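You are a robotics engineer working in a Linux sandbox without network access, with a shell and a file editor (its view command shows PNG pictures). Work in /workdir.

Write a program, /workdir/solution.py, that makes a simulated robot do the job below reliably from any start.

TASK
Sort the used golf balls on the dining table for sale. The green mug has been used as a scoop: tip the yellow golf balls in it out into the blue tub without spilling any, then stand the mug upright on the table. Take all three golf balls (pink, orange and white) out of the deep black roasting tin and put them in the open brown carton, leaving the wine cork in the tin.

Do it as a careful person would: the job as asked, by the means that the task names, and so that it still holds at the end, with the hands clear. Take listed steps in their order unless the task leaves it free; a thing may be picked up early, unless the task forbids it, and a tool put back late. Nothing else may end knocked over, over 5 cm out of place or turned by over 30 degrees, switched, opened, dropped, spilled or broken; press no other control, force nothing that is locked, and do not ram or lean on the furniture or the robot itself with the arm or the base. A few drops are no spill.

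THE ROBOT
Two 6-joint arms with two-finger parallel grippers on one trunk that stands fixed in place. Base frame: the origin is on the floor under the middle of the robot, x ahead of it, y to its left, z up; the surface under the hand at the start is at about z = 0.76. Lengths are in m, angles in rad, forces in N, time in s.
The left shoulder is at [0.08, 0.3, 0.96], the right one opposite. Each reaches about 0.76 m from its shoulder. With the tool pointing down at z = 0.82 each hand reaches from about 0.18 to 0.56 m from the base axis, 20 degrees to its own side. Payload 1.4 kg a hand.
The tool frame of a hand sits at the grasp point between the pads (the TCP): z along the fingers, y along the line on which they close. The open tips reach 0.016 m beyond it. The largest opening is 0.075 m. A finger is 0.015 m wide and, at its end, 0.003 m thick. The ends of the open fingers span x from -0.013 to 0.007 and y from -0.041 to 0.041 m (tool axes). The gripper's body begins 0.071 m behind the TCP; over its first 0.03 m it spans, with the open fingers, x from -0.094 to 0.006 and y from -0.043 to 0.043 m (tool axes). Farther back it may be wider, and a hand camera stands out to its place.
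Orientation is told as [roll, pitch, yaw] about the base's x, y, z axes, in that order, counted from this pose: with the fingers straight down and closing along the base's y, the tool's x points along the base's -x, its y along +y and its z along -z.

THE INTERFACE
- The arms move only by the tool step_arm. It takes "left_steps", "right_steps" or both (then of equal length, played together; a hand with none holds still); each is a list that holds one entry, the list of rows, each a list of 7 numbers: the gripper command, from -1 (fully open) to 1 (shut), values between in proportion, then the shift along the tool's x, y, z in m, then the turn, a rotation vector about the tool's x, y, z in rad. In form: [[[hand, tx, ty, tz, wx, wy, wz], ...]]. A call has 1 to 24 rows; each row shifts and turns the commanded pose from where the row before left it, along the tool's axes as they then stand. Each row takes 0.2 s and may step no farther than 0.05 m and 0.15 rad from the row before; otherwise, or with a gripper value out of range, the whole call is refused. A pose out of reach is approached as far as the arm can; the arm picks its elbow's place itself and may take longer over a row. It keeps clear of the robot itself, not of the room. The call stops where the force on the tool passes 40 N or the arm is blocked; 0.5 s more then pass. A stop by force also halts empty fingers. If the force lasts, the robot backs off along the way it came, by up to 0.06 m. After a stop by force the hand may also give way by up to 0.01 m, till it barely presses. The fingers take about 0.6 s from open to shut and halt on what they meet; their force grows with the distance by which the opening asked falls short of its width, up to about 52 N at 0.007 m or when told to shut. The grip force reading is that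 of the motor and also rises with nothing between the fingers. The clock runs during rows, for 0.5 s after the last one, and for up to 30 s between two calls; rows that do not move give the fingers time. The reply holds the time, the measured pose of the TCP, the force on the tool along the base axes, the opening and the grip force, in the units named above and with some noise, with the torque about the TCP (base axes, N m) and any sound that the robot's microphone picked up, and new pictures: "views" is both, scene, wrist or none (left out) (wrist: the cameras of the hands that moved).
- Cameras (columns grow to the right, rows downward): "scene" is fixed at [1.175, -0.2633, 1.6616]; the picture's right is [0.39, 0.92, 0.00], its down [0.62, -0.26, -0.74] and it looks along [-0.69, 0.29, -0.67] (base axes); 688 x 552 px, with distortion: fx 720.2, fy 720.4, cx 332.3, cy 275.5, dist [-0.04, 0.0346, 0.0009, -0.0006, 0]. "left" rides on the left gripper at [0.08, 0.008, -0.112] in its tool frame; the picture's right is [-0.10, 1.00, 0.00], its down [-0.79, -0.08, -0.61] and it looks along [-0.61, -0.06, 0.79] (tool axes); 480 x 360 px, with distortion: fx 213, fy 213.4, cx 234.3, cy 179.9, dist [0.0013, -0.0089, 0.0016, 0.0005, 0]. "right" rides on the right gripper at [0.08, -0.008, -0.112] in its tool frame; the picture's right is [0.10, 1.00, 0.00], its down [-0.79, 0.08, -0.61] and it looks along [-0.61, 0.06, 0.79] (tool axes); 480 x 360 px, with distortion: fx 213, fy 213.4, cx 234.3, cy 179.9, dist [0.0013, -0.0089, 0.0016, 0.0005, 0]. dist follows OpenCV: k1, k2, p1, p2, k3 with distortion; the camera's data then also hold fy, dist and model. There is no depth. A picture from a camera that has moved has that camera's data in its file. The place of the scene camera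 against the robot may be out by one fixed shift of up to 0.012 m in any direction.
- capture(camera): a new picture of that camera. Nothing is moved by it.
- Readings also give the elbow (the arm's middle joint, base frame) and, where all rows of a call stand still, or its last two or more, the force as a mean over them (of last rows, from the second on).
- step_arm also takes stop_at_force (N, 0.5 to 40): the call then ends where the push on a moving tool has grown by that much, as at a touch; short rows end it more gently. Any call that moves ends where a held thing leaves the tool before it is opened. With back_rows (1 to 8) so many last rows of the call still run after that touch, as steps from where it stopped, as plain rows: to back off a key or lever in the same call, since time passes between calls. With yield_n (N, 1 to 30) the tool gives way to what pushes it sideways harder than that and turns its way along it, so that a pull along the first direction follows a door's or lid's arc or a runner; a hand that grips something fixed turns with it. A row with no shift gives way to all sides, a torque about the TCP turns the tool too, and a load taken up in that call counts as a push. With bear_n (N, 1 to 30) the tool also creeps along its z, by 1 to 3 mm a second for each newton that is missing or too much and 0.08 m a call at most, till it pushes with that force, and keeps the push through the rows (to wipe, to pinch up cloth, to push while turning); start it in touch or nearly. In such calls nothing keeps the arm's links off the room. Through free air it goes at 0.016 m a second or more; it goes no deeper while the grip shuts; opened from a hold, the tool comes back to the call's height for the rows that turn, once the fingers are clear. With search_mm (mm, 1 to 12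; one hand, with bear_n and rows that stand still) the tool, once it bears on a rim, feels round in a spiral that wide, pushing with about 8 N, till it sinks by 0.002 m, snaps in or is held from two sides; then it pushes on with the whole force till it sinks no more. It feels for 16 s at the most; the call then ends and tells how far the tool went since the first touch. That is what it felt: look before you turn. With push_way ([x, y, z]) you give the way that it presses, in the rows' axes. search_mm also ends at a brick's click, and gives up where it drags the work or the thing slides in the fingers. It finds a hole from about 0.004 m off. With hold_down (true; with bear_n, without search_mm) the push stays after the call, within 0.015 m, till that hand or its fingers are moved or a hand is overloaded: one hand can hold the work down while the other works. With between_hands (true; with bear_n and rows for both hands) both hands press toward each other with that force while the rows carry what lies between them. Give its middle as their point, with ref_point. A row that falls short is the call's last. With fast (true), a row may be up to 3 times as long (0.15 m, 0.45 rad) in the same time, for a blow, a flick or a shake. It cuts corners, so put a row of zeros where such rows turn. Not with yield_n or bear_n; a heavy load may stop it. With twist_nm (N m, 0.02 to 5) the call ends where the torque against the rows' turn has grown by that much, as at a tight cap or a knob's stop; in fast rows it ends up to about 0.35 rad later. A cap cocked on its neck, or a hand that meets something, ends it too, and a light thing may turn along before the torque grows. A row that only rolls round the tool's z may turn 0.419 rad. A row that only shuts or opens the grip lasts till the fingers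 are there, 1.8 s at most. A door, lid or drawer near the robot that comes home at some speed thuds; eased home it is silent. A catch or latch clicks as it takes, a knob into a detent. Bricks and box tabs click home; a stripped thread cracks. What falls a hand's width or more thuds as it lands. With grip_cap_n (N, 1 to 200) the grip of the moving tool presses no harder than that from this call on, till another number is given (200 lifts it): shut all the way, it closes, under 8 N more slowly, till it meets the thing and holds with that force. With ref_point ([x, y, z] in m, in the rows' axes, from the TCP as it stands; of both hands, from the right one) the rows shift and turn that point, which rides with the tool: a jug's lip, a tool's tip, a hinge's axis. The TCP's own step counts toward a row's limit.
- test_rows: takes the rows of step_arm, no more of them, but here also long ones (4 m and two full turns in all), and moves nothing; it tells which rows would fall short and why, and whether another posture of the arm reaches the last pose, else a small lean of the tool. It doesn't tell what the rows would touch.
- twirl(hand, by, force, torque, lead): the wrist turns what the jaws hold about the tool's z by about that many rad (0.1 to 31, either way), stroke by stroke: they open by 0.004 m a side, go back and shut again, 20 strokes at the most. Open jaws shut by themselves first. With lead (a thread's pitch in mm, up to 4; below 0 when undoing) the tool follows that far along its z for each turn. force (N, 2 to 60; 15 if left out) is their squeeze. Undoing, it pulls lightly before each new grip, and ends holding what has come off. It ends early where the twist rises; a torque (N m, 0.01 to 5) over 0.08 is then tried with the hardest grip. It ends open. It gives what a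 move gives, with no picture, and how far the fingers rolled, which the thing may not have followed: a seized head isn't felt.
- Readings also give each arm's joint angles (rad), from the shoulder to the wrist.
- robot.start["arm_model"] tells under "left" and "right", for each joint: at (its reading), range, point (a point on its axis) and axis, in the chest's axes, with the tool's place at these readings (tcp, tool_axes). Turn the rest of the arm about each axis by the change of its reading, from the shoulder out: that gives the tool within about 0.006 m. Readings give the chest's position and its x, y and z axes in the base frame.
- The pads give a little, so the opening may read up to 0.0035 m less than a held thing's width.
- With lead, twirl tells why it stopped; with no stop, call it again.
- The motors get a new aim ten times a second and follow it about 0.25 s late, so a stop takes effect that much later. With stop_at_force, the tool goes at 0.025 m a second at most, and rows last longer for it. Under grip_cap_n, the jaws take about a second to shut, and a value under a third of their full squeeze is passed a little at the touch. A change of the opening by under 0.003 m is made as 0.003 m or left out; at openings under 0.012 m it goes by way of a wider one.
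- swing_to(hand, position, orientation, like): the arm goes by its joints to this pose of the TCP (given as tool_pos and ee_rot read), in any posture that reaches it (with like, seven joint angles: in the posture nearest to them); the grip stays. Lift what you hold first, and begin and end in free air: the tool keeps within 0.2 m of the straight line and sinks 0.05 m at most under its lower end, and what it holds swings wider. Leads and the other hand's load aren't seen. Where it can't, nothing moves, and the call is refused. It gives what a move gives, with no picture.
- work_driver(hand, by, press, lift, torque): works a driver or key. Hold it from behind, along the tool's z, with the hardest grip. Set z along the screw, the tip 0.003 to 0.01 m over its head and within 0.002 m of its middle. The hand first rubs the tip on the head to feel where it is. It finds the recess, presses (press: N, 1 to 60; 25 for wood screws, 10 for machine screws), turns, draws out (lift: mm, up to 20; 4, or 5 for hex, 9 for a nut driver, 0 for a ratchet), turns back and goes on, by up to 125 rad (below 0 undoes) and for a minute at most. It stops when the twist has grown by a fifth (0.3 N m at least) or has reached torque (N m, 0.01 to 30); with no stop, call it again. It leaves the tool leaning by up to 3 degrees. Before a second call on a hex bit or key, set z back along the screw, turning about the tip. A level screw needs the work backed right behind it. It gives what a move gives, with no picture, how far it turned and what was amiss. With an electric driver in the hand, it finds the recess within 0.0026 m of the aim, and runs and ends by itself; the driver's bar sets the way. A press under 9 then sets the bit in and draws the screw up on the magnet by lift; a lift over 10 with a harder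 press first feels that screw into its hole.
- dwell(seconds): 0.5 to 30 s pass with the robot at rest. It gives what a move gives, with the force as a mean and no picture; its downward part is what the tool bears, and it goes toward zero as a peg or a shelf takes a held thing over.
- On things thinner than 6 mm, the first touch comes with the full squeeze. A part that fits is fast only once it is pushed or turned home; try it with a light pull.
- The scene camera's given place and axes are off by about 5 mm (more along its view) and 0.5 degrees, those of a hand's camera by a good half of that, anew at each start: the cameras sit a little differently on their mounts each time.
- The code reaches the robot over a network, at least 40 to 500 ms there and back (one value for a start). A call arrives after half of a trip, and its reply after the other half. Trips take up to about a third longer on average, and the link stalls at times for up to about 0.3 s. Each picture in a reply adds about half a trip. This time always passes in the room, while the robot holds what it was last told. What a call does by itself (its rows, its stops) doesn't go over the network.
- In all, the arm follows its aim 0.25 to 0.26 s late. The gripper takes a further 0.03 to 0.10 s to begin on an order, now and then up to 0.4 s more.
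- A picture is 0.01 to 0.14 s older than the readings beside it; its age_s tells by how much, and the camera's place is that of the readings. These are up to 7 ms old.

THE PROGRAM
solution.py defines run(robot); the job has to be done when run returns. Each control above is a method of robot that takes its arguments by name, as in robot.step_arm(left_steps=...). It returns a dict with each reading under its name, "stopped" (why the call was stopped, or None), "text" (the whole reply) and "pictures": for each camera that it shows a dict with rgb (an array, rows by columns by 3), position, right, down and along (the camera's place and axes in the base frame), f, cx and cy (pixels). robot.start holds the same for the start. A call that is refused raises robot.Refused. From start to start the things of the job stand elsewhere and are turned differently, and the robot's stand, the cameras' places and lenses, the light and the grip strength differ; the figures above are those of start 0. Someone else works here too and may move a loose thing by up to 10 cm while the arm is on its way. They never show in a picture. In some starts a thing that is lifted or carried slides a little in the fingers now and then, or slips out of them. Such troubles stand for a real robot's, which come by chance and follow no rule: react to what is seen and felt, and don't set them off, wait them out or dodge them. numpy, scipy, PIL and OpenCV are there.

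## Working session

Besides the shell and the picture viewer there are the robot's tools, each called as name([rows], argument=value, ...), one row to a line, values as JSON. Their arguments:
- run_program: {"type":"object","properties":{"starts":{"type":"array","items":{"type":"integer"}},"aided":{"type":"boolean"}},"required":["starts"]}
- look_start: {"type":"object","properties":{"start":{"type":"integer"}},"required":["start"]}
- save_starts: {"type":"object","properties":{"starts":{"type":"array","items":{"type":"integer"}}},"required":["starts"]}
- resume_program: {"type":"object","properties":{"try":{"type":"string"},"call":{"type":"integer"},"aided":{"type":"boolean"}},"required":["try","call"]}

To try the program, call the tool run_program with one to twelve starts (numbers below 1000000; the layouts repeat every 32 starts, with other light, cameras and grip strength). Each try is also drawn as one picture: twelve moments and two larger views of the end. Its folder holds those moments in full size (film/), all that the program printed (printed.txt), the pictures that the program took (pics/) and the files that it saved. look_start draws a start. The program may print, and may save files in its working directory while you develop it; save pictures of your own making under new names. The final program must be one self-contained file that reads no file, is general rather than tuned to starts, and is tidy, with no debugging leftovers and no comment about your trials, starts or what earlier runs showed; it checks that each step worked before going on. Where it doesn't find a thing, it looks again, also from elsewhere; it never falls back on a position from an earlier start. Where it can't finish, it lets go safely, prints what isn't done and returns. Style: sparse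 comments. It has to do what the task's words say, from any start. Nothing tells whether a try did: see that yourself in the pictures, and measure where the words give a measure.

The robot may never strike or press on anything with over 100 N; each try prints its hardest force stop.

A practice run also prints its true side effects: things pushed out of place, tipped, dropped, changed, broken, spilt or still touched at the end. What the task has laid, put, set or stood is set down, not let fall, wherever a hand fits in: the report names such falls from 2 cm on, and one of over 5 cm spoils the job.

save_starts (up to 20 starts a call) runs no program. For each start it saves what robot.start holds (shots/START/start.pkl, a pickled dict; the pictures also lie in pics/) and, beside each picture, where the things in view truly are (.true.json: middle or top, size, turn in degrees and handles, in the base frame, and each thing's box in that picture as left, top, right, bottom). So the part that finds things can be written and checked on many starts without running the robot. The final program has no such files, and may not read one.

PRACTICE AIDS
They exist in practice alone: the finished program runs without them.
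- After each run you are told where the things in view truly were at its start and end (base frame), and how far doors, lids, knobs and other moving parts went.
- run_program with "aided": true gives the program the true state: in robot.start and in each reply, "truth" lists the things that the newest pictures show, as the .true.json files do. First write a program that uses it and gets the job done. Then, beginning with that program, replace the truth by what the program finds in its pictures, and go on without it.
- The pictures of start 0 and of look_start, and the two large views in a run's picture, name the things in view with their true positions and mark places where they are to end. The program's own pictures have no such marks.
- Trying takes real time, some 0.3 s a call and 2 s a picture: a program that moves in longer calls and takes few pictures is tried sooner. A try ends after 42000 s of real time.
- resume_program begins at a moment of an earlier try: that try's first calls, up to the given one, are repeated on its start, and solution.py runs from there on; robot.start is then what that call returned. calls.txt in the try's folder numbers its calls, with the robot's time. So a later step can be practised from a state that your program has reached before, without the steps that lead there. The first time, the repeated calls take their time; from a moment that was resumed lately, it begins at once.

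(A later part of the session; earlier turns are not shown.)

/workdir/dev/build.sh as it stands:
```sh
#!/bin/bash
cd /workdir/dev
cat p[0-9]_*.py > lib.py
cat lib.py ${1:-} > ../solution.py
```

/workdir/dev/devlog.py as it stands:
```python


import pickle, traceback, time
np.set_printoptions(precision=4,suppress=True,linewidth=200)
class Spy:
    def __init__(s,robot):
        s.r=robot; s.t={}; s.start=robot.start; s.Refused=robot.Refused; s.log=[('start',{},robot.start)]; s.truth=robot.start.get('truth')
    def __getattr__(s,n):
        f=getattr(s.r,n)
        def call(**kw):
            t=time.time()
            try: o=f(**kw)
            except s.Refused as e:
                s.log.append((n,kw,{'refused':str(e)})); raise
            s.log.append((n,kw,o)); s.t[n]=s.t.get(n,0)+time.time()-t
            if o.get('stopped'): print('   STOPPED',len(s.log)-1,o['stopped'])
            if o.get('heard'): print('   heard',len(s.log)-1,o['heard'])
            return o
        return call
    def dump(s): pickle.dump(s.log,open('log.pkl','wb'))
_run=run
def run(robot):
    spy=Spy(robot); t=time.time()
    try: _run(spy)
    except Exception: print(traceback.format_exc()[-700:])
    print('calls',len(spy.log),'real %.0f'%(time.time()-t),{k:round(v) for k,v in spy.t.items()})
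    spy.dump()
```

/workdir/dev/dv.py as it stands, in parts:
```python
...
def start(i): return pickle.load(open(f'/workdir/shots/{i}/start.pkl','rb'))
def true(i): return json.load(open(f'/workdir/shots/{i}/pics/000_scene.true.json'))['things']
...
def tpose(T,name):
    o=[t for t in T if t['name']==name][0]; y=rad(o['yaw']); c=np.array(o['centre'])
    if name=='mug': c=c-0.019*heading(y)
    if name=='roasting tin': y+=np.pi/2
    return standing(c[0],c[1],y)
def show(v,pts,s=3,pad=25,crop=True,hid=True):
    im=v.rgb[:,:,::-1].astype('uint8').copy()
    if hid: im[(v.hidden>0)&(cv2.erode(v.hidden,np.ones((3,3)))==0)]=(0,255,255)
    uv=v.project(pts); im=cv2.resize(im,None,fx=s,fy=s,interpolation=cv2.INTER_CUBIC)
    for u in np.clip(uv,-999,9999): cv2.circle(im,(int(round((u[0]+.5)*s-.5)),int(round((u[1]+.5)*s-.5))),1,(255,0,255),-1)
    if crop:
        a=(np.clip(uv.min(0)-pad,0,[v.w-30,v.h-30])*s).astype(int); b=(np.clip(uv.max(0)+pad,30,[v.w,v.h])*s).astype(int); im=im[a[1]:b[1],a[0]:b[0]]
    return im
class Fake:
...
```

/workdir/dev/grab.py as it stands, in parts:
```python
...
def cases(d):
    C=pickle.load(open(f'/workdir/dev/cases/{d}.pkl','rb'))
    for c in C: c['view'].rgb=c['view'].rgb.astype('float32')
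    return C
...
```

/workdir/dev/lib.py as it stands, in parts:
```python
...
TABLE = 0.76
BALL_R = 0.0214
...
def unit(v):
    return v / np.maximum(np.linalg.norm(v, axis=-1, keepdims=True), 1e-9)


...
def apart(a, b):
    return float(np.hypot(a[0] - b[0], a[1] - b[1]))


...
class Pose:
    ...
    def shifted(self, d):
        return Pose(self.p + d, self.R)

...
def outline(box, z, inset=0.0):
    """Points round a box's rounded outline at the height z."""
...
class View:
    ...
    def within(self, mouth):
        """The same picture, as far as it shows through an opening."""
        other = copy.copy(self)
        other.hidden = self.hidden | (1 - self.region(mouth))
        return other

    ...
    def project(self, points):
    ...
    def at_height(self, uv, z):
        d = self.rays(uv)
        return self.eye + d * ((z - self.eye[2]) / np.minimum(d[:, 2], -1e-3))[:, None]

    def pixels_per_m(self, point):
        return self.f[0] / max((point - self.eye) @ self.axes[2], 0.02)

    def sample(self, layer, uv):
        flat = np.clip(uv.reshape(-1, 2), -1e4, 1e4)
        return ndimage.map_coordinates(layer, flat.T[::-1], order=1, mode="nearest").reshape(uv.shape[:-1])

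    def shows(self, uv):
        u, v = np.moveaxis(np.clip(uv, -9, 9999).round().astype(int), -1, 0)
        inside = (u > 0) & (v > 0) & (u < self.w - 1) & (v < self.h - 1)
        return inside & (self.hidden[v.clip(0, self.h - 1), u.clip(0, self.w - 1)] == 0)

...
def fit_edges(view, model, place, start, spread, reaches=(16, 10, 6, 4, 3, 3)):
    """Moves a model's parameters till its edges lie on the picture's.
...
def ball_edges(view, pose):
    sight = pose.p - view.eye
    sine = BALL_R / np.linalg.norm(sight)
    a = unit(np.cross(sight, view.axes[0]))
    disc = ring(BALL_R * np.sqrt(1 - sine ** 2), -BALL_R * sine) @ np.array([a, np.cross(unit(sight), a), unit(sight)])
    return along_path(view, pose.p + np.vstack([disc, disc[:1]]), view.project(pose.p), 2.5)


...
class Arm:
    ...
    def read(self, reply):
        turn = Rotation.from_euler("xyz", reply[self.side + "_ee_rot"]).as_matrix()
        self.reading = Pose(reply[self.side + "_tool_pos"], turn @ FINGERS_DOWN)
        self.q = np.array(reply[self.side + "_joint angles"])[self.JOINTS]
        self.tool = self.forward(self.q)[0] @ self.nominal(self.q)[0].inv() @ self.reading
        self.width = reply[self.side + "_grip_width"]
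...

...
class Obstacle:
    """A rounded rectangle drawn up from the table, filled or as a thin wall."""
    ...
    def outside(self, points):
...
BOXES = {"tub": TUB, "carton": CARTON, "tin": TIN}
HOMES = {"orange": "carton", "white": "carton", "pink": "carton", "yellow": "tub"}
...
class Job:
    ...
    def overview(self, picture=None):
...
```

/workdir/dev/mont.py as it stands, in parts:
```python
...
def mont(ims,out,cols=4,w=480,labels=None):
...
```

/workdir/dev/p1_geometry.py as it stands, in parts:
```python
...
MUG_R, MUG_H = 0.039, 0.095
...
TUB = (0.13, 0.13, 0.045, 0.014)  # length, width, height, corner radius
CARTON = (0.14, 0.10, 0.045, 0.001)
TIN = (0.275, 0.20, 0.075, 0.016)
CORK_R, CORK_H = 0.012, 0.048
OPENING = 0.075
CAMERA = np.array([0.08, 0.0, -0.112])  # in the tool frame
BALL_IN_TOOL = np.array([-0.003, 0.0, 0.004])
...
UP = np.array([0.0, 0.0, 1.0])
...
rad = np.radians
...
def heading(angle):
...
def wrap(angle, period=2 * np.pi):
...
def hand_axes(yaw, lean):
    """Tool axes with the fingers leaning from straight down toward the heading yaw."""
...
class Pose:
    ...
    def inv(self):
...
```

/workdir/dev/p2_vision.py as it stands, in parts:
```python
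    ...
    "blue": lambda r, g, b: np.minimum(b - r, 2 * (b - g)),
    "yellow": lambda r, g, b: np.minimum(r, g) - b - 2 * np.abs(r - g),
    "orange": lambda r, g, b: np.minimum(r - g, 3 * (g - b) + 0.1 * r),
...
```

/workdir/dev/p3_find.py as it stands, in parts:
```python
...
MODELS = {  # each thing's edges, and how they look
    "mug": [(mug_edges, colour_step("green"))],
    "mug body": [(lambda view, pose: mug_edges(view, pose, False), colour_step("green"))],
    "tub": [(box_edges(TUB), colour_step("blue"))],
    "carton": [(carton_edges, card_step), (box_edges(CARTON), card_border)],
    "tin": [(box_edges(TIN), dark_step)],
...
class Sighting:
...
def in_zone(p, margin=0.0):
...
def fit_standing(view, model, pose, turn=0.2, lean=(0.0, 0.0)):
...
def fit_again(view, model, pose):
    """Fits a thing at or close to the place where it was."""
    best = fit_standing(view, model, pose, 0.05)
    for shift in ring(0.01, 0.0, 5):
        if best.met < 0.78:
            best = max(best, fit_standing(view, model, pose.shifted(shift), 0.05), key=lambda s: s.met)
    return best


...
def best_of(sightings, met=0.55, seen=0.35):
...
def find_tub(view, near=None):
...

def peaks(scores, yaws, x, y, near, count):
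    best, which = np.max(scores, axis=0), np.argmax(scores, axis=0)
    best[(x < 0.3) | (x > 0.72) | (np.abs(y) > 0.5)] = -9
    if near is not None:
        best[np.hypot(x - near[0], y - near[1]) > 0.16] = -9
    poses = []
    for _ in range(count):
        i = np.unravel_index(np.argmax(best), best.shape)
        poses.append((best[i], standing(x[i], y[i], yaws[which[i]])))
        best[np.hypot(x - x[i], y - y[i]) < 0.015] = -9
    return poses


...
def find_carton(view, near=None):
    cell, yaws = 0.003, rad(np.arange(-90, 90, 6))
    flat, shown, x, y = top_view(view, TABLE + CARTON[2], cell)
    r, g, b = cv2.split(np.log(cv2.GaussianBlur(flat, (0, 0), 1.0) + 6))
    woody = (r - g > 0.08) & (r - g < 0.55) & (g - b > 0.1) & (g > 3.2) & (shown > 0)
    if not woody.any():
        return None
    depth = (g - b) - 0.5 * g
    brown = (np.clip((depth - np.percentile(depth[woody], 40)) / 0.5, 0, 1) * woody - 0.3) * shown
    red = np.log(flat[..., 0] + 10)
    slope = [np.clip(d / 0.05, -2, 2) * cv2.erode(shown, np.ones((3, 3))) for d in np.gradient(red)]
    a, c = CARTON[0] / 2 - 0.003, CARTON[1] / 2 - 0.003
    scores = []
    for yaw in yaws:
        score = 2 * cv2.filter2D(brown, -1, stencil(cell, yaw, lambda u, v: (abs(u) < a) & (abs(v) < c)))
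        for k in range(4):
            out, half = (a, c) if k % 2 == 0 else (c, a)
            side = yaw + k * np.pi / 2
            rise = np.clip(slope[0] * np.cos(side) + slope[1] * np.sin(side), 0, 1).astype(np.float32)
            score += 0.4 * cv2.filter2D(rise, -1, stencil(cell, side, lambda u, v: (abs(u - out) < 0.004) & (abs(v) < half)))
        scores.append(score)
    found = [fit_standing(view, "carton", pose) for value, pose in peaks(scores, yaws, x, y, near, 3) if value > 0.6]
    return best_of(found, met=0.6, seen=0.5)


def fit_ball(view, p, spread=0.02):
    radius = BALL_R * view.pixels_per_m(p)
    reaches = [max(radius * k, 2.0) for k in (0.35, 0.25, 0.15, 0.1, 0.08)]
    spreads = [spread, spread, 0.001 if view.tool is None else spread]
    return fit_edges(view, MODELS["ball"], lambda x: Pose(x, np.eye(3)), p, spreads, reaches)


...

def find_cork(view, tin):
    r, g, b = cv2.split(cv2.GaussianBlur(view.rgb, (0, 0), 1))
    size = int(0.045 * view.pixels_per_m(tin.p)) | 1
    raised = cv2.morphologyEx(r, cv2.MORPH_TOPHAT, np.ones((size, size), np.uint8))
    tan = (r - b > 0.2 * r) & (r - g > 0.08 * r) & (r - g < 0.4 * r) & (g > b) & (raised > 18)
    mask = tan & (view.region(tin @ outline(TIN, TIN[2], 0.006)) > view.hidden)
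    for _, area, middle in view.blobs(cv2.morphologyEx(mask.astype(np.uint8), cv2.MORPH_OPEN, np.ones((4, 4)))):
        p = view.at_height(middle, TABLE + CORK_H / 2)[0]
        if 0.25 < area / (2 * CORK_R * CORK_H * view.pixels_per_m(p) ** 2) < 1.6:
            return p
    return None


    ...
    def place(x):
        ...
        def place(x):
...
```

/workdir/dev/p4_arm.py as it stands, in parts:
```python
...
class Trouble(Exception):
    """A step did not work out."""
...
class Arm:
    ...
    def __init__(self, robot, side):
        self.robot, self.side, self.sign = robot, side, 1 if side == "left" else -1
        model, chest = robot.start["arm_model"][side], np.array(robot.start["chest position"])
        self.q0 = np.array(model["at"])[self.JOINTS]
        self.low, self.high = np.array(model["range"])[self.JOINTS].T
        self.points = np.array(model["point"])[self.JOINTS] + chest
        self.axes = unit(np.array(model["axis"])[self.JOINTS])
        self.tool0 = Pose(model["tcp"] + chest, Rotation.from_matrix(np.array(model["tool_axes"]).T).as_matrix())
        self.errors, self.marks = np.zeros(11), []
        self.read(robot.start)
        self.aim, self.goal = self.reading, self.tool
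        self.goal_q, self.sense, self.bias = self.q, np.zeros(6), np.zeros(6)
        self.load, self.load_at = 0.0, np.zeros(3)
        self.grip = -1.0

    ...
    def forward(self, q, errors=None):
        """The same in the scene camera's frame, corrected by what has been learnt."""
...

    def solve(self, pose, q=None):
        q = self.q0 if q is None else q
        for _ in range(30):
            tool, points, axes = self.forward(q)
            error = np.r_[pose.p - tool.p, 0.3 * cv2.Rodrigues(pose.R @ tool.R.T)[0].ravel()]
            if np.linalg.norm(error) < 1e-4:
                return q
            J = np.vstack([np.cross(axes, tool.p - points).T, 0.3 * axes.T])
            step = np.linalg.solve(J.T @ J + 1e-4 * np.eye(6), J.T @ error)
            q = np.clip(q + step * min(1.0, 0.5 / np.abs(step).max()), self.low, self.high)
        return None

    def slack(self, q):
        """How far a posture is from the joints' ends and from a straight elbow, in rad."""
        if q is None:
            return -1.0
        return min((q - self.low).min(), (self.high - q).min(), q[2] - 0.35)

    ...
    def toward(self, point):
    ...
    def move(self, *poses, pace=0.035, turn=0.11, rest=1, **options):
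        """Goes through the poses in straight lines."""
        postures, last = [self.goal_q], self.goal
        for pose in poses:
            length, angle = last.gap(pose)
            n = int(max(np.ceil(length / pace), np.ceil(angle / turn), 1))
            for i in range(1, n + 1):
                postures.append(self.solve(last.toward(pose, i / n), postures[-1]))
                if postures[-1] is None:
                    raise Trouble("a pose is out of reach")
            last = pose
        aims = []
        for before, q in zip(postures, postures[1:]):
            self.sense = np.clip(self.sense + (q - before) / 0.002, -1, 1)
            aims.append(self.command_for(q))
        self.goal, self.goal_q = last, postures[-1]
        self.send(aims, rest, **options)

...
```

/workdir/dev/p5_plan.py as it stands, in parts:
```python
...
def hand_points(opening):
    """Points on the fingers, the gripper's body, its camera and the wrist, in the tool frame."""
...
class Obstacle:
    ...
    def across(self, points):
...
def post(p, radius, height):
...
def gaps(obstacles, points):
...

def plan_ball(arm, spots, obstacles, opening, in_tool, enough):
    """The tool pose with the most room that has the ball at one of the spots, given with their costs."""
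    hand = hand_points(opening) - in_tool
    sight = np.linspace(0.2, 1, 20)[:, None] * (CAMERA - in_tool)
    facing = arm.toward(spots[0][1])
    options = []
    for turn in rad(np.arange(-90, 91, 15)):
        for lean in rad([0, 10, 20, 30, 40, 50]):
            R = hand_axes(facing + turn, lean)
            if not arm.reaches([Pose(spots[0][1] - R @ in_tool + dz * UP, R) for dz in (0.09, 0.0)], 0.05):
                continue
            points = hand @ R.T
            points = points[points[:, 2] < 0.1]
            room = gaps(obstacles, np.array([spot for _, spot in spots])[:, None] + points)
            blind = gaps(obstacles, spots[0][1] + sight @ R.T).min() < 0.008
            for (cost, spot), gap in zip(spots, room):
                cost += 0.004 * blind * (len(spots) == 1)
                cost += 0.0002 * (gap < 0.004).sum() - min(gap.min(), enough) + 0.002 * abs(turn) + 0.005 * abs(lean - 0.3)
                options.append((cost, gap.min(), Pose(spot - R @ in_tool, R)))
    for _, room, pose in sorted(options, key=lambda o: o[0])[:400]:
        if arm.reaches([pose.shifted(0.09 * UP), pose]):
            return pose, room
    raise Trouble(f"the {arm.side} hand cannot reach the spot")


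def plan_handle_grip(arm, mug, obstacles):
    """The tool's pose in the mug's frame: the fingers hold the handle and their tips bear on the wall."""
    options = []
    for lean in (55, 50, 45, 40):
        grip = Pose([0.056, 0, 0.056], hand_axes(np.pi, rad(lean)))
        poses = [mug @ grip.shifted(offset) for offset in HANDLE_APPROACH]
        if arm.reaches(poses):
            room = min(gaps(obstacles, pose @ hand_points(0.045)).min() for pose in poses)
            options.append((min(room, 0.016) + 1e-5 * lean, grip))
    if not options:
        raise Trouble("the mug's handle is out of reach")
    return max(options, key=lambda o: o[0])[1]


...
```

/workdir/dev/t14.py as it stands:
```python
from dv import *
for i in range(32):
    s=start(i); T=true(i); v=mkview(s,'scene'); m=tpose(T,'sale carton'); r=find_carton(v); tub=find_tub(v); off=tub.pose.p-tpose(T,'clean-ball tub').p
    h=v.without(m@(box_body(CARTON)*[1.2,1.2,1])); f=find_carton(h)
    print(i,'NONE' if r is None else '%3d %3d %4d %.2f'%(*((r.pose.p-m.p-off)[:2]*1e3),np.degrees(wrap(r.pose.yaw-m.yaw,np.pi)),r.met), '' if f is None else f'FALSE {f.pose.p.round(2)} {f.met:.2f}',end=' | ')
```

```bash
cd /workdir/dev && python3 - <<'E'
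s=open('p3_find.py').read()
s=s.replace("def peaks(scores, yaws, x, y, near, count):","def peaks(scores, yaws, x, y, near, count):")
s=s.replace("best[(x < 0.3) | (x > 0.72) | (np.abs(y) > 0.5)] = -9","best[(x < 0.3) | (x > 0.67) | (np.abs(y) > 0.5)] = -9")
s=s.replace('''    found = [fit_standing(view, "carton", pose) for value, pose in peaks(scores, yaws, x, y, near, 3) if value > 0.6]
    return best_of(found, met=0.6, seen=0.5)''','''    found = [fit_again(view, "carton", pose) for value, pose in peaks(scores, yaws, x, y, near, 2) if value > 0.6]
    return best_of(found, met=0.6, seen=0.5)''')
s=s.replace("best = fit_standing(view, model, pose, 0.05)","best = fit_standing(view, model, pose, 0.1)").replace("pose.shifted(shift), 0.05)","pose.shifted(shift), 0.1)")
old=s[s.index('def fit_ball'):s.index('def find_cork')]
new='''def fit_ball(view, p):
    """A ball's middle from its outline; the farther off it is, the more its height is taken as known."""
    reaches = [max(BALL_R * view.pixels_per_m(p) * k, 2.0) for k in (0.35, 0.25, 0.15, 0.1, 0.08)]
    spread = [0.02, 0.02, 0.001 if view.tool is None else 0.02]
    fitted, met, seen = fit_edges(view, MODELS["ball"], lambda x: Pose(x, np.eye(3)), p, spread, reaches)
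    if abs(fitted[2] - p[2]) > 0.035:
        return fitted, 0.0, seen
    trust = 1 / (1 + (np.linalg.norm(fitted - view.eye) / 0.2) ** 4)
    return trust * fitted + (1 - trust) * view.at_height(view.project(fitted), p[2])[0], met, seen


def colour_share(view, colour, p, radii):
    """The share of a ball's colour on circles round it, their sizes given in ball radii."""
    middle, edge = view.project(p), view.project(ball_edges(view, Pose(p, np.eye(3)))[0])
    uv = np.vstack([middle + k * (edge - middle) for k in radii])
    shown = view.shows(uv)
    return (view.sample(view.mask(colour).astype(np.float32), uv) * shown).sum() / max(shown.sum(), 1)


def find_balls(view, colour, near=None, within=0.2, doubt=0.35):
    """The middles of the balls of a colour that lie at about the table's height, best first."""
    z = TABLE + BALL_R + 0.003
    mask = cv2.morphologyEx(view.mask(colour), cv2.MORPH_CLOSE, np.ones((3, 3), np.uint8)) & (1 - view.hidden)
    depth = cv2.GaussianBlur(cv2.distanceTransform(ndimage.binary_fill_holes(mask).astype(np.uint8), cv2.DIST_L2, 5), (0, 0), 1)
    v, u = np.nonzero((depth == ndimage.maximum_filter(depth, 7)) & (depth > 1.5))
    found = []
    for i in np.argsort(-depth[v, u])[:200]:
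        p = view.at_height([u[i], v[i]], z)[0]
        if not in_zone(p) or (near is not None and apart(p, near) > within):
            continue
        if not 0.35 < depth[v[i], u[i]] / (BALL_R * view.pixels_per_m(p)) < 1.45 or any(apart(p, f[1]) < 0.02 for f in found):
            continue
        p, met, seen = fit_ball(view, p)
        inside, around = colour_share(view, colour, p, (0.2, 0.4, 0.6, 0.8)), colour_share(view, colour, p, (1.3,))
        flaws = (1 - met) + 0.5 * (1 - inside) * (1 + (colour == "white")) + 0.5 * around + 0.2 * (1 - seen)
        if flaws < doubt and seen > 0.3:
            found.append((flaws, p))
    found = [p for _, p in sorted(found, key=lambda f: f[0])]
    return [p for i, p in enumerate(found) if all(apart(p, q) > 0.03 for q in found[:i])]


'''
s=s.replace(old,new)
open('p3_find.py','w').write(s)
E
./build.sh devlog.py; sed -i "s/v=mkview(s,'scene'); m=/v=Job(Fake(s)).overview(s['pictures']['scene']); m=/" t14.py; python3 t14.py & cat > t15.py <<'E'
from dv import *
from grab import *
ims=[];lab=[]
def flaw(v,col,p):
    p, met, seen = fit_ball(v, np.r_[v.at_height(v.project(p),TABLE+BALL_R+.003)[0]])
    inside, around = colour_share(v, col, p, (0.2, 0.4, 0.6, 0.8)), colour_share(v, col, p, (1.3,))
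    return (1 - met) + 0.5 * (1 - inside) * (1 + (col == "white")) + 0.5 * around + 0.2 * (1 - seen)
out={}
for d in sys.argv[1:]:
  C=cases(d); off=find_tub(C[0]['view']).pose.p-tpose(C[0]['truth'],'clean-ball tub').p; known=[]
  for c in C:
    known+=[np.array(t['centre'])+off for t in c['truth'] if 'golf' in t['name'] and t['centre'][2]<.79]
  for c in C:
    v=c['view']
    if c['side']=='right' and c['held'] is not None: continue
    if c['side']=='left' and c['i']>55 and .034<c['width']<.047: pass
    for where in ('tin','carton','tub',None):
      if where:
        if where not in c['places']: continue
        P=c['places'][where]; w=v.within(P@outline(BOXES[where],BOXES[where][2],.002))
        if unit(P.p-v.eye)@v.axes[2]<.7: continue
      else: w=v
      for col in HOMES:
        for p in find_balls(w,col,P.p if where else None,doubt=.7):
            ins=[n for n in BOXES if n in c['places'] and Obstacle(BOXES[n],c['places'][n]).outside(p)<0]
            if (ins[0] if ins else None)!=where: continue
            ray=unit(p-v.eye); miss=min(np.linalg.norm(np.cross(b-v.eye,ray)) for b in known); f=flaw(w,col,p)
            ok=miss<.016
            out.setdefault((where,col,ok),[]).append(f)
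            if (ok and f>.25 and where) or (not ok and f<(.5 if where else .2)):
                ims.append(show(w,ball_edges(w,Pose(p,np.eye(3)))[0][::3],3,15)); lab.append(f"{'T' if ok else 'F'} {col[0]} {f:.2f} {c['i']} {where}")
for k in sorted(out,key=str): print(k,len(out[k]),np.percentile(out[k],[0,10,50,90,100]).round(2))
mont(ims[:64],'m.png',8,200,lab); print(len(ims))
E
python3 t15.py 009_start15 009_start3 009_start10 | sed 's/  */ /g'; wait
```

```text
('carton', 'orange', np.True_) 14 [0.1 0.11 0.19 0.41 0.66]
('carton', 'pink', np.True_) 3 [0.03 0.08 0.29 0.44 0.47]
('carton', 'white', np.False_) 6 [0.48 0.5 0.59 0.67 0.69]
('carton', 'white', np.True_) 8 [0.09 0.13 0.27 0.44 0.54]
('tin', 'orange', np.False_) 3 [0.05 0.05 0.05 0.14 0.16]
('tin', 'orange', np.True_) 30 [0.03 0.04 0.05 0.12 0.18]
('tin', 'pink', np.False_) 3 [0.03 0.04 0.04 0.52 0.64]
('tin', 'pink', np.True_) 36 [0. 0.01 0.04 0.16 0.76]
('tin', 'white', np.False_) 7 [0. 0. 0.46 0.75 0.95]
('tin', 'white', np.True_) 38 [0. 0. 0. 0.17 0.27]
('tub', 'yellow', np.False_) 1 [0.49 0.49 0.49 0.49 0.49]
('tub', 'yellow', np.True_) 23 [0.05 0.07 0.21 0.4 0.44]
(None, 'orange', np.False_) 45 [0.09 0.27 0.48 0.67 0.77]
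(None, 'orange', np.True_) 4 [0.03 0.04 0.04 0.42 0.58]
(None, 'pink', np.False_) 15 [0.53 0.6 0.66 0.74 0.8 ]
(None, 'pink', np.True_) 3 [0.01 0.01 0.02 0.02 0.02]
(None, 'white', np.False_) 141 [0.12 0.38 0.59 0.74 1.51]
(None, 'white', np.True_) 15 [0. 0. 0.16 0.58 0.59]
(None, 'yellow', np.False_) 12 [0.24 0.24 0.32 0.5 0.64]
(None, 'yellow', np.True_) 3 [0.32 0.33 0.35 0.56 0.61]
42
0  -1  -2    0 0.82  | 1  -1   0    0 0.95  | 2   0  -2    0 0.85  | 3   0  -2    0 0.91  | 4   0   0    0 0.80  | 5   0   2    0 0.83  | 6   0  -1    0 0.85 FALSE [0.39 0.46 0.76] 0.74 | 7   0   0    0 0.95 FALSE [0.69 0.03 0.76] 0.65 | 8 NONE  | 9  -1  -1    0 0.79  | 10   0  -2    0 0.83  | 11   0   1    0 0.91  | 12 NONE  | 13  -1  -1    0 0.88  | 14   0   1    0 0.85  | 15   0  -1    0 0.86  | 16   0  -1    0 0.89  | 17   1  -1    0 0.85  | 18  -1  -1    0 0.89  | 19   0   1    0 0.87  | 20   0   0    0 0.75  | 21   0   0    0 0.84  | 22   0  -1    0 0.86  | 23  -2   0    0 0.83  | 24   0  -2    0 0.86  | 25  -1  -1    0 0.89  | 26  -2   0    0 0.81  | 27   0   0    0 0.86  | 28   1   0    0 0.69  | 29  -4  -1    0 0.85  | 30  -1  -1    0 0.97  | 31   0   0    0 0.72  | 
```

View /workdir/dev/m.png

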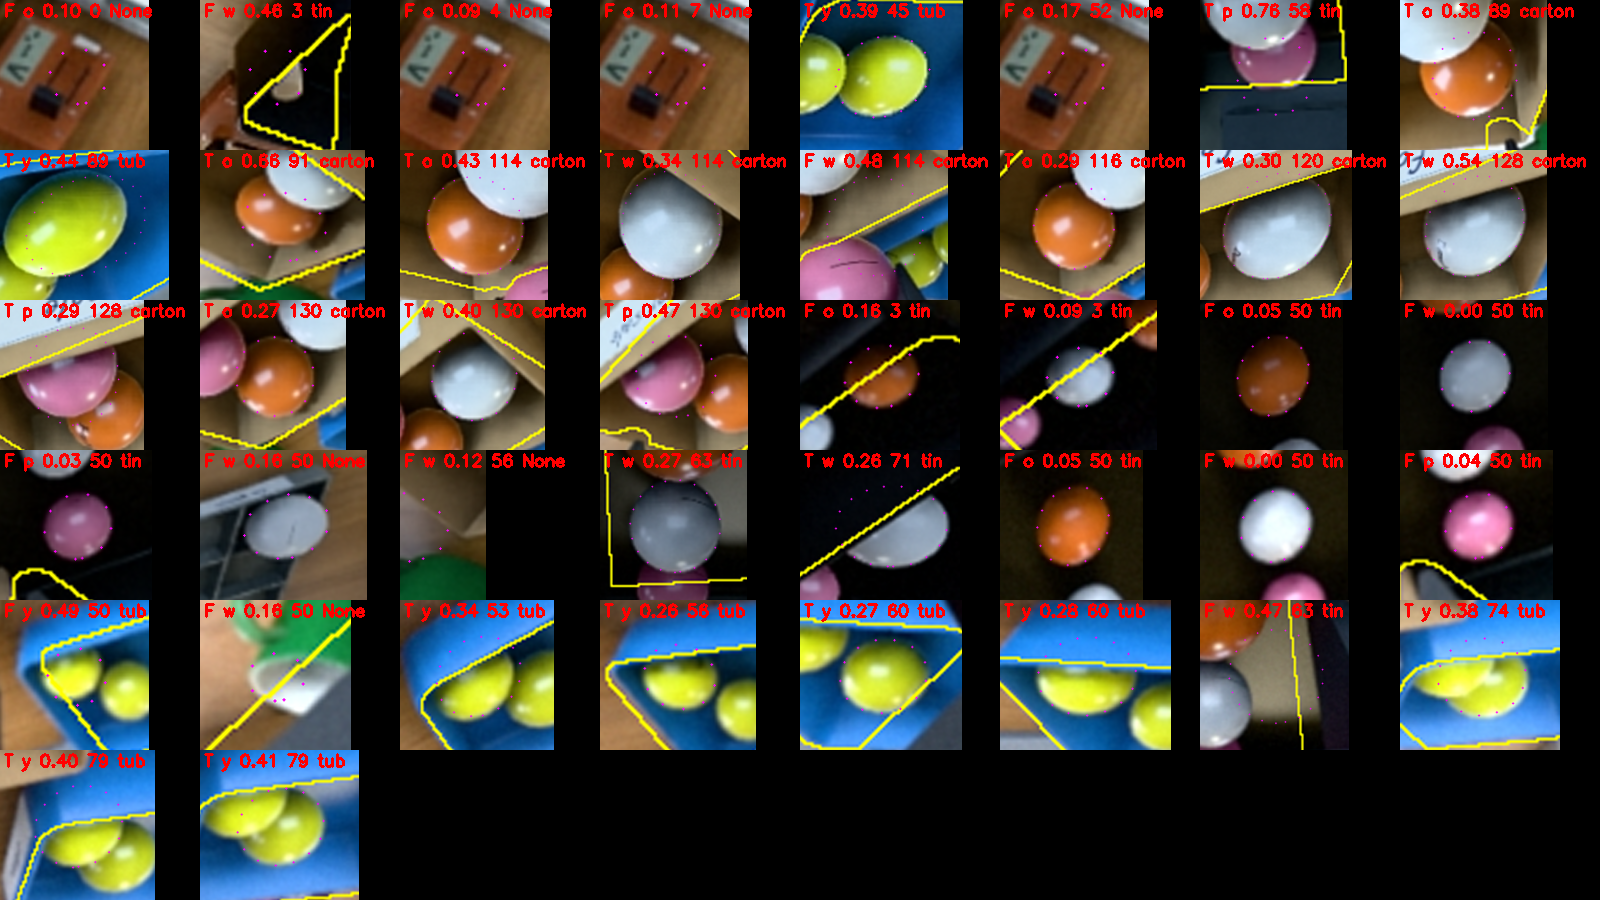

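```bash
cd /workdir/dev && sed -i 's/np.minimum(r, g) - b - 2 \* np.abs(r - g)/np.minimum(r, g) - b - np.abs(r - g)/' p2_vision.py && ./build.sh devlog.py && cat > t16.py <<'E'
from dv import *
ims=[];lab=[]
for i in (8,12,28,31,20,6):
    s=start(i); T=true(i); v=Job(Fake(s)).overview(s['pictures']['scene']); m=tpose(T,'sale carton'); off=find_tub(v).pose.p-tpose(T,'clean-ball tub').p
    r=fit_again(v,'carton',m.shifted(off)); P=r.pose
    ims.append(show(v,np.vstack([e(v,P)[0] for e,_ in MODELS['carton']]),4,40)); lab.append(f'{i} {r.met:.2f} {r.seen:.2f}')
mont(ims,'m.png',3,500,lab)
E
python3 t16.py
```

```text
(no output)
```

View /workdir/dev/m.png

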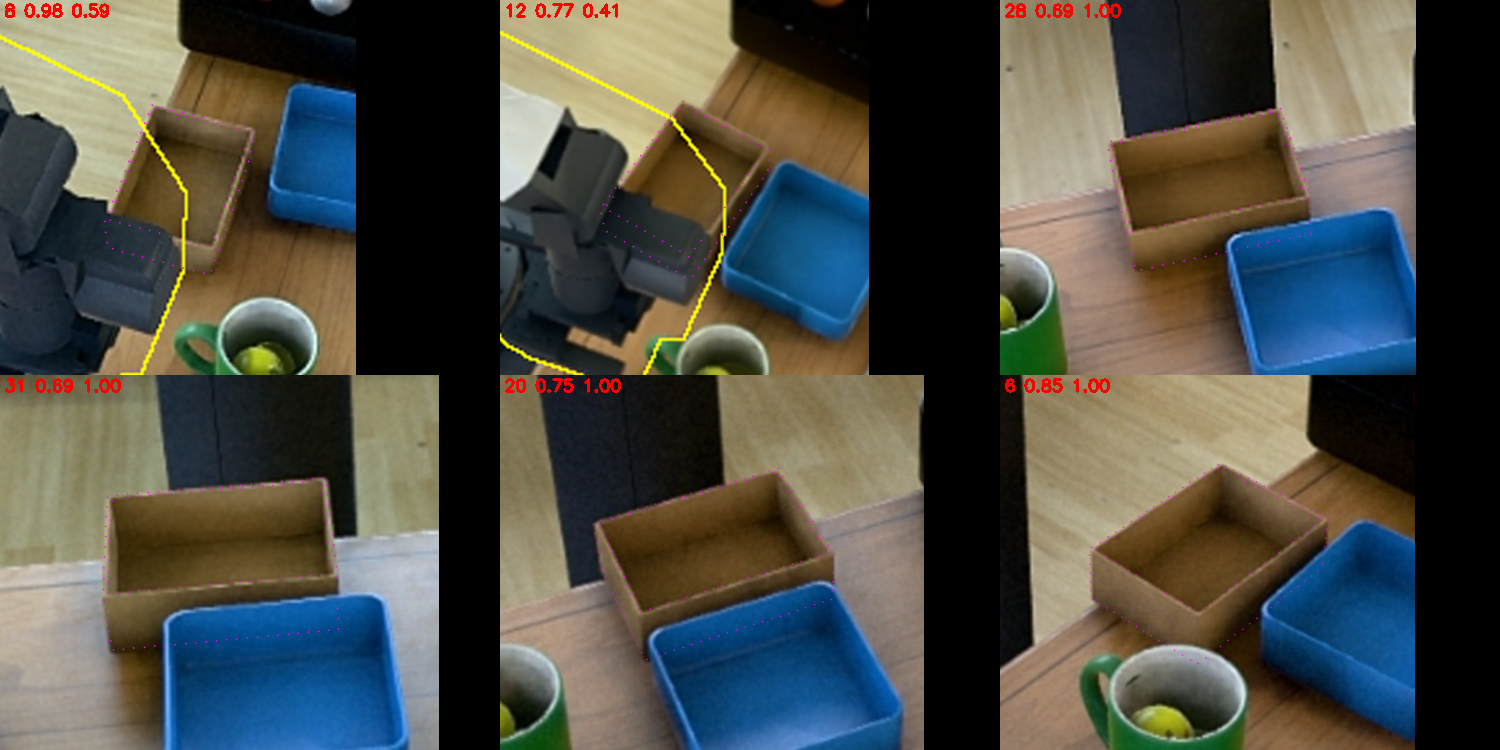

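```bash
cd /workdir/dev && python3 - <<'E'
s=open('p3_find.py').read()
s=s.replace("return best_of(found, met=0.6, seen=0.5)","return best_of(found, met=0.56, seen=0.5)")
s=s.replace("def find_balls(view, colour, near=None, within=0.2, doubt=0.35):","def find_balls(view, colour, near=None, within=0.2, doubt=0.6):")
s=s.replace('''flaws = (1 - met) + 0.5 * (1 - inside) * (1 + (colour == "white")) + 0.5 * around + 0.2 * (1 - seen)
        if flaws < doubt and seen > 0.3:''','''flaws = (1 - met) + 0.5 * (1 - inside) + 0.5 * around + 0.2 * (1 - seen)
        if flaws < doubt * (0.65 if colour == "white" else 1.0) and inside > 0.45 and seen > 0.3:''')
open('p3_find.py','w').write(s)

s=open('p4_arm.py').read()
old=s[s.index('    def solve('):s.index('    def slack(')]
new='''    def solve(self, pose, q=None, roughly=False):
        """The posture for a pose, or None; roughly, the tool may lean off by up to 0.3 rad to get there."""
        q, weight = self.q0 if q is None else q, 0.03 if roughly else 0.3
        for _ in range(30):
            tool, points, axes = self.forward(q)
            error = np.r_[pose.p - tool.p, weight * cv2.Rodrigues(pose.R @ tool.R.T)[0].ravel()]
            if np.linalg.norm(error) < 1e-4:
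                return q
            J = np.vstack([np.cross(axes, tool.p - points).T, weight * axes.T])
            if roughly:
                pull = J.T @ error
                J = J * ~((q <= self.low) & (pull < 0) | (q >= self.high) & (pull > 0))
            step = np.linalg.solve(J.T @ J + 1e-4 * np.eye(6), J.T @ error)
            q = np.clip(q + step * min(1.0, 0.5 / np.abs(step).max()), self.low, self.high)
        length, angle = self.forward(q)[0].gap(pose)
        return q if roughly and length < 0.006 and angle < 0.3 else None

'''
s=s.replace(old,new)
s=s.replace("return min((q - self.low).min(), (self.high - q).min(), q[2] - 0.35)","return min((q - self.low).min(), (self.high - q).min())")
s=s.replace('''        self.points = np.array(model["point"])''','''        self.low[2] = 0.35  # the elbow stays bent
        self.points = np.array(model["point"])''')
s=s.replace("How far a posture is from the joints' ends and from a straight elbow, in rad.","How far a posture is from the joints' ends, in rad.")
s=s.replace('''                postures.append(self.solve(last.toward(pose, i / n), postures[-1]))
                if postures[-1] is None:
                    raise Trouble("a pose is out of reach")
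''','''                q = self.solve(last.toward(pose, i / n), postures[-1])
                postures.append(self.solve(last.toward(pose, i / n), postures[-1], True) if q is None else q)
                if postures[-1] is None:
                    raise Trouble(f"a pose is out of the {self.side} arm's reach")
''')
open('p4_arm.py','w').write(s)

s=open('p5_plan.py').read()
old=s[s.index('def plan_ball'):s.index('def plan_handle_grip')]
new='''def plan_ball(arm, spots, obstacles, opening, enough, axes=None):
    """The tool pose with the most room that has the ball at one of the spots, given with their costs."""
    hand = hand_points(opening) - BALL_IN_TOOL
    sight = np.linspace(0.2, 1, 20)[:, None] * (CAMERA - BALL_IN_TOOL)
    costs, places = map(np.array, zip(*spots))
    facing = arm.toward(places[0])
    ways = [(0.0, axes)] if axes is not None else [
        (0.002 * abs(turn) + 0.005 * abs(lean - 0.3), hand_axes(facing + turn, lean))
        for turn in rad(np.arange(-90, 91, 15)) for lean in rad([0, 10, 20, 30, 40, 50, 57])]
    options = []
    for awkward, R in ways:
        if arm.reaches([Pose(places.mean(0) - R @ BALL_IN_TOOL + dz * UP, R) for dz in (0.07, 0.0)], 0.01):
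            points = hand @ R.T
            room = gaps(obstacles, places[:, None] + points[points[:, 2] < 0.1])
            blind = len(spots) == 1 and gaps(obstacles, places[0] + sight @ R.T).min() < 0.008
            total = costs + awkward + 0.004 * blind + 0.0002 * (room < 0.004).sum(1) - np.minimum(room.min(1), enough)
            options += [(cost, gap, Pose(place - R @ BALL_IN_TOOL, R)) for cost, gap, place in zip(total, room.min(1), places)]
    for _, gap, pose in sorted(options, key=lambda o: o[0])[:400]:
        if arm.reaches([pose.shifted(0.07 * UP), pose], 0.12 if axes is None else 0.02):
            return pose, gap
    raise Trouble(f"the {arm.side} hand cannot reach the spot")


def plan_put(arm, box, place, others, obstacles, filling, axes=None):
    """The pose at which to let a ball go in a box; while that is filling, far from the arm, to leave room for more."""
    away, spots = heading(arm.toward(place.p)), []
    for x, y, drop in itertools.product(np.linspace(-1, 1, 11) * (box[0] / 2 - 0.03),
                                        np.linspace(-1, 1, 7) * (box[1] / 2 - 0.03), (0.002, 0.009)):
        p = place @ [x, y, BALL_R + 0.002 + drop]
        room = min([Obstacle(box, place, True).across(p) - BALL_R, *[apart(p, q) - 2 * BALL_R + 0.003 for q in others]])
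        spots.append((0.3 * drop - min(room, 0.008) - FILL * filling * (p - place.p) @ away, p))
    obstacles = obstacles + [post(p, 0.016, 2 * BALL_R) for p in others]
    return plan_ball(arm, sorted(spots, key=lambda s: s[0])[:80], obstacles, RELEASE, 0.008, axes)[0]


'''
s=s.replace(old,new)
open('p5_plan.py','w').write(s)
s=open('p1_geometry.py').read()
s=s.replace("OPENING = 0.075\n","OPENING, RELEASE = 0.075, 0.049\nFILL = 0.15\n")
open('p1_geometry.py','w').write(s)
E
./build.sh devlog.py; cat > t17.py <<'E'
from dv import *
import time
for F in map(float,sys.argv[1:]):
  lib.FILL=F; rows=[]; t0=time.time()
  for i in range(0,32,2):
    s=start(i+1); T=true(i+1); L=Arm(Fake(s),'left')
    mug,tub,carton,tin=[tpose(T,n) for n in ('mug','clean-ball tub','sale carton','roasting tin')]
    obs=[Obstacle(TUB,tub,True),Obstacle(CARTON,carton,True),Obstacle(TIN,tin,True),post(mug.p,MUG_R,MUG_H)]; B=[]; line=f'{F} {i+1:2d} {carton.p[:2]}'
    for k in range(3):
        g=plan_put(L,CARTON,carton,B,obs,k<2); b=g@BALL_IN_TOOL; H=g@hand_points(RELEASE)
        wall=min(gaps(obs,H).min(),obs[1].across(b)-BALL_R); fb=min([np.linalg.norm(H-q,axis=1).min()-BALL_R for q in B]+[.02]); bb=min([apart(b,q)-2*BALL_R for q in B]+[.02])
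        l=carton.inv()@b; line+=f' | {l[0]*1e3:3.0f} {l[1]*1e3:3.0f} {l[2]*1e3:2.0f} y{np.degrees(wrap(g.yaw+np.pi)):4.0f} l{np.degrees(np.arccos(min(1,-g.R[2,2]))):2.0f} w{wall*1e3:2.0f} f{fb*1e3:3.0f} b{bb*1e3:3.0f}'
        B.append(np.r_[b[:2],.785]); rows.append((wall,fb,bb))
    print(line)
  print(F,np.percentile(rows,[0,10,50],axis=0).T,(time.time()-t0)/48)
E
python3 t17.py 0.15 > /tmp/a.txt & python3 t17.py 0.3 >/tmp/b.txt; wait; cat /tmp/a.txt; tail -3 /tmp/b.txt
```

```text
0.15  1 [ 0.449 -0.13 ] |  16  13 25 y  -4 l40 w10 f 20 b 20 | -32   0 25 y -90 l30 w 6 f 11 b  7 |  40 -20 25 y -37 l30 w 0 f-10 b -2
0.15  3 [ 0.466 -0.059] |  16  13 25 y   2 l30 w 8 f 20 b 20 | -32   0 32 y -83 l20 w 8 f 16 b  7 |  24 -20 25 y  -1 l20 w 3 f  1 b -9
0.15  5 [ 0.434 -0.075] |  16  13 25 y  -2 l30 w 9 f 20 b 20 | -32   0 32 y -86 l20 w 8 f 14 b  7 |  24 -20 32 y  -5 l30 w 6 f  2 b -9
0.15  7 [ 0.425 -0.033] |  16   7 25 y   1 l20 w10 f 20 b 20 | -32   0 25 y -83 l10 w 7 f 12 b  6 |  40 -20 25 y  28 l10 w 0 f -1 b -7
0.15  9 [ 0.445 -0.075] |  16   0 25 y -16 l20 w12 f 20 b 20 | -32  -0 32 y-101 l20 w 8 f 16 b  5 |  -8  -0 25 y -87 l20 w 5 f  0 b-19
0.15 11 [ 0.463 -0.042] |  16   7 25 y   3 l20 w11 f 20 b 20 | -32   0 25 y -82 l20 w 6 f 13 b  6 |  -8   0 25 y -75 l20 w 5 f  2 b-19
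0.15 13 [ 0.405 -0.098] | -16  -7 25 y  -5 l20 w11 f 20 b 20 |  32   0 25 y -91 l20 w 6 f 13 b  6 |   8   0 25 y -84 l20 w 5 f  1 b-19
0.15 15 [ 0.459 -0.155] |  16  13 25 y -20 l40 w 7 f 20 b 20 | -32   0 32 y -76 l30 w 5 f 19 b  7 |  40 -20 25 y -38 l40 w 0 f-10 b -2
0.15 17 [0.399 0.036] |  16   7 25 y   5 l20 w10 f 20 b 20 | -32   0 25 y -78 l10 w 7 f 12 b  6 |  40 -20 25 y  31 l10 w 0 f -1 b -7
0.15 19 [ 0.449 -0.111] |  16   7 25 y -18 l30 w 9 f 20 b 20 | -32   0 32 y -88 l30 w 8 f 17 b  6 |  40 -20 25 y -21 l30 w 0 f-15 b -7
0.15 21 [ 0.46  -0.097] |  16   7 25 y -16 l30 w11 f 20 b 20 | -32   0 32 y -71 l20 w 6 f 11 b  6 |  40 -20 25 y -79 l30 w 0 f-15 b -7
0.15 23 [ 0.439 -0.078] |  16  13 25 y  -1 l30 w 9 f 20 b 20 | -32   0 25 y -87 l20 w 6 f  7 b  7 |  24 -20 32 y  11 l30 w 4 f  6 b -9
0.15 25 [ 0.441 -0.075] |  16  13 25 y  -1 l30 w10 f 20 b 20 | -32   0 25 y -86 l20 w 6 f 10 b  7 |  24 -20 32 y  -4 l30 w 6 f  2 b -9
0.15 27 [ 0.462 -0.031] |  16   7 25 y   4 l20 w10 f 20 b 20 | -32  -0 25 y -81 l10 w 8 f  9 b  6 |  -8   0 25 y -74 l20 w 5 f  1 b-19
0.15 29 [ 0.422 -0.013] |  16   7 25 y   3 l20 w10 f 20 b 20 | -32   0 25 y -82 l10 w 8 f  9 b  6 |  40 -20 25 y  29 l10 w 0 f -4 b -7
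0.15 31 [0.454 0.023] |  16   7 25 y   8 l20 w10 f 20 b 20 | -32   0 25 y -76 l10 w 7 f 13 b  6 |  40 -20 25 y  50 l20 w 0 f  8 b -7
0.15 [[ 0.      0.      0.0068]
 [-0.0153 -0.0018  0.0125]
 [-0.0188 -0.0085  0.0057]] 0.8633321473995844
0.3 [[ 0.      0.0014  0.0065]
 [-0.0176 -0.0012  0.0092]
 [-0.0095 -0.0095  0.007 ]] 0.8655066440502802
```

```bash
cd /workdir/dev && python3 - <<'E'
s=open('p5_plan.py').read()
old=s[s.index('def plan_put'):s.index('def plan_handle_grip')]
new='''def plan_put(arm, box, place, others, obstacles, filling, axes=None):
    """The pose at which to let a ball go in a box; while that is filling, at its far side, to leave room for more."""
    side = np.sign(heading(arm.toward(place.p)) @ place.R[:, 1])
    seats = [place @ [end * (box[0] / 2 - 0.045), side * (box[1] / 2 - 0.031), 0] for end in (-1, 1)]
    spots = []
    for x, y, drop in itertools.product(np.linspace(-1, 1, 13) * (box[0] / 2 - 0.032),
                                        np.linspace(-1, 1, 7) * (box[1] / 2 - 0.031), (0.002, 0.008)):
        p = place @ [x, y, BALL_R + 0.002 + drop]
        room = min([Obstacle(box, place, True).across(p) - BALL_R, *[apart(p, q) - 2 * BALL_R + 0.004 for q in others]])
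        spots.append((0.3 * drop - 1.5 * min(room, 0.006) + FILL * filling * min(apart(p, seat) for seat in seats), p))
    obstacles = obstacles + [post(p, 0.012, 2 * BALL_R) for p in others]
    return plan_ball(arm, sorted(spots, key=lambda s: s[0])[:50], obstacles, RELEASE, 0.008, axes)[0]


'''
s=s.replace(old,new)
open('p5_plan.py','w').write(s)
E
./build.sh devlog.py; python3 t17.py 0.6 > /tmp/a.txt & python3 t17.py 1.0 >/tmp/b.txt; wait; cat /tmp/a.txt; tail -3 /tmp/b.txt
```

```text
0.6  1 [ 0.449 -0.13 ] |  25  19 25 y -18 l50 w 4 f 20 b 20 | -25  19 25 y   0 l30 w 2 f -3 b  8 |   0 -19 31 y  -4 l30 w 5 f -0 b  3
0.6  3 [ 0.466 -0.059] |  25  19 25 y -12 l40 w 4 f 20 b 20 | -25  19 31 y   7 l30 w 3 f -3 b  8 |   0 -19 31 y   2 l30 w 5 f  0 b  3
0.6  5 [ 0.434 -0.075] |  25  19 25 y -12 l40 w 5 f 20 b 20 | -25  19 31 y   3 l30 w 5 f -2 b  8 |  -0 -19 31 y  -2 l30 w 7 f  2 b  3
0.6  7 [ 0.425 -0.033] |  25  19 25 y -13 l50 w 6 f 20 b 20 | -25  19 31 y   6 l30 w 4 f -3 b  8 |   0 -19 31 y   1 l30 w 6 f  1 b  3
0.6  9 [ 0.445 -0.075] |  25  19 25 y -15 l40 w 4 f 20 b 20 | -25  19 31 y -11 l30 w 3 f -0 b  8 |  -0 -19 31 y  -1 l30 w 5 f -1 b  3
0.6 11 [ 0.463 -0.042] |  25  19 25 y -11 l50 w 5 f 20 b 20 | -25  19 31 y   8 l30 w 5 f -1 b  8 |   0 -19 31 y   3 l30 w 6 f  1 b  3
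0.6 13 [ 0.405 -0.098] | -25 -19 25 y -16 l50 w 6 f 20 b 20 |  25 -19 31 y  -1 l30 w 5 f -1 b  8 |   0  19 31 y  -6 l30 w 6 f  1 b  3
0.6 15 [ 0.459 -0.155] |  25  19 25 y -16 l50 w 5 f 20 b 20 | -25  19 31 y  -1 l40 w 3 f -2 b  8 |   0 -19 31 y  -5 l40 w 3 f  1 b  3
0.6 17 [0.399 0.036] |  25  19 25 y  -9 l50 w 5 f 20 b 20 | -25  19 31 y  11 l30 w 3 f -3 b  8 |   0 -19 31 y   5 l30 w 6 f  1 b  3
0.6 19 [ 0.449 -0.111] |  25  19 25 y -13 l50 w 6 f 20 b 20 | -25  19 31 y   2 l30 w 5 f -1 b  8 |   0 -19 31 y  -3 l30 w 6 f  1 b  3
0.6 21 [ 0.46  -0.097] |  19  13 25 y -12 l30 w 9 f 20 b 20 | -25  19 25 y -12 l30 w 0 f -8 b  2 |  -6 -19 31 y -16 l30 w 3 f -3 b -2
0.6 23 [ 0.439 -0.078] |  25  19 25 y  -0 l30 w 4 f 20 b 20 | -25  19 31 y   3 l20 w 3 f -1 b  8 |   0 -19 31 y  -2 l30 w 4 f -2 b  3
0.6 25 [ 0.441 -0.075] |  25  19 25 y -15 l50 w 6 f 20 b 20 | -25  19 31 y   4 l30 w 5 f -2 b  8 |   0 -19 31 y  -1 l30 w 7 f  1 b  3
0.6 27 [ 0.462 -0.031] | -25  19 25 y  20 l50 w 6 f 20 b 20 |  25  19 31 y   5 l30 w 5 f -1 b  8 |   0 -19 31 y   4 l30 w 6 f  1 b  3
0.6 29 [ 0.422 -0.013] | -25  19 25 y  19 l50 w 6 f 20 b 20 |  25  19 31 y   4 l20 w 3 f -1 b  8 |   0 -19 31 y   2 l30 w 6 f  0 b  3
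0.6 31 [0.454 0.023] |  25  19 25 y  -6 l50 w 5 f 20 b 20 | -25  19 31 y  14 l30 w 4 f -3 b  8 |  -0 -19 31 y   8 l30 w 6 f  1 b  3
0.6 [[ 0.      0.003   0.0049]
 [-0.0084 -0.0028  0.0007]
 [-0.0022  0.0029  0.0079]] 0.659557580947876
1.0 [[ 0.0017  0.0031  0.0051]
 [-0.0032 -0.0028  0.0007]
 [ 0.0029  0.0029  0.0079]] 0.6647082070509592
```

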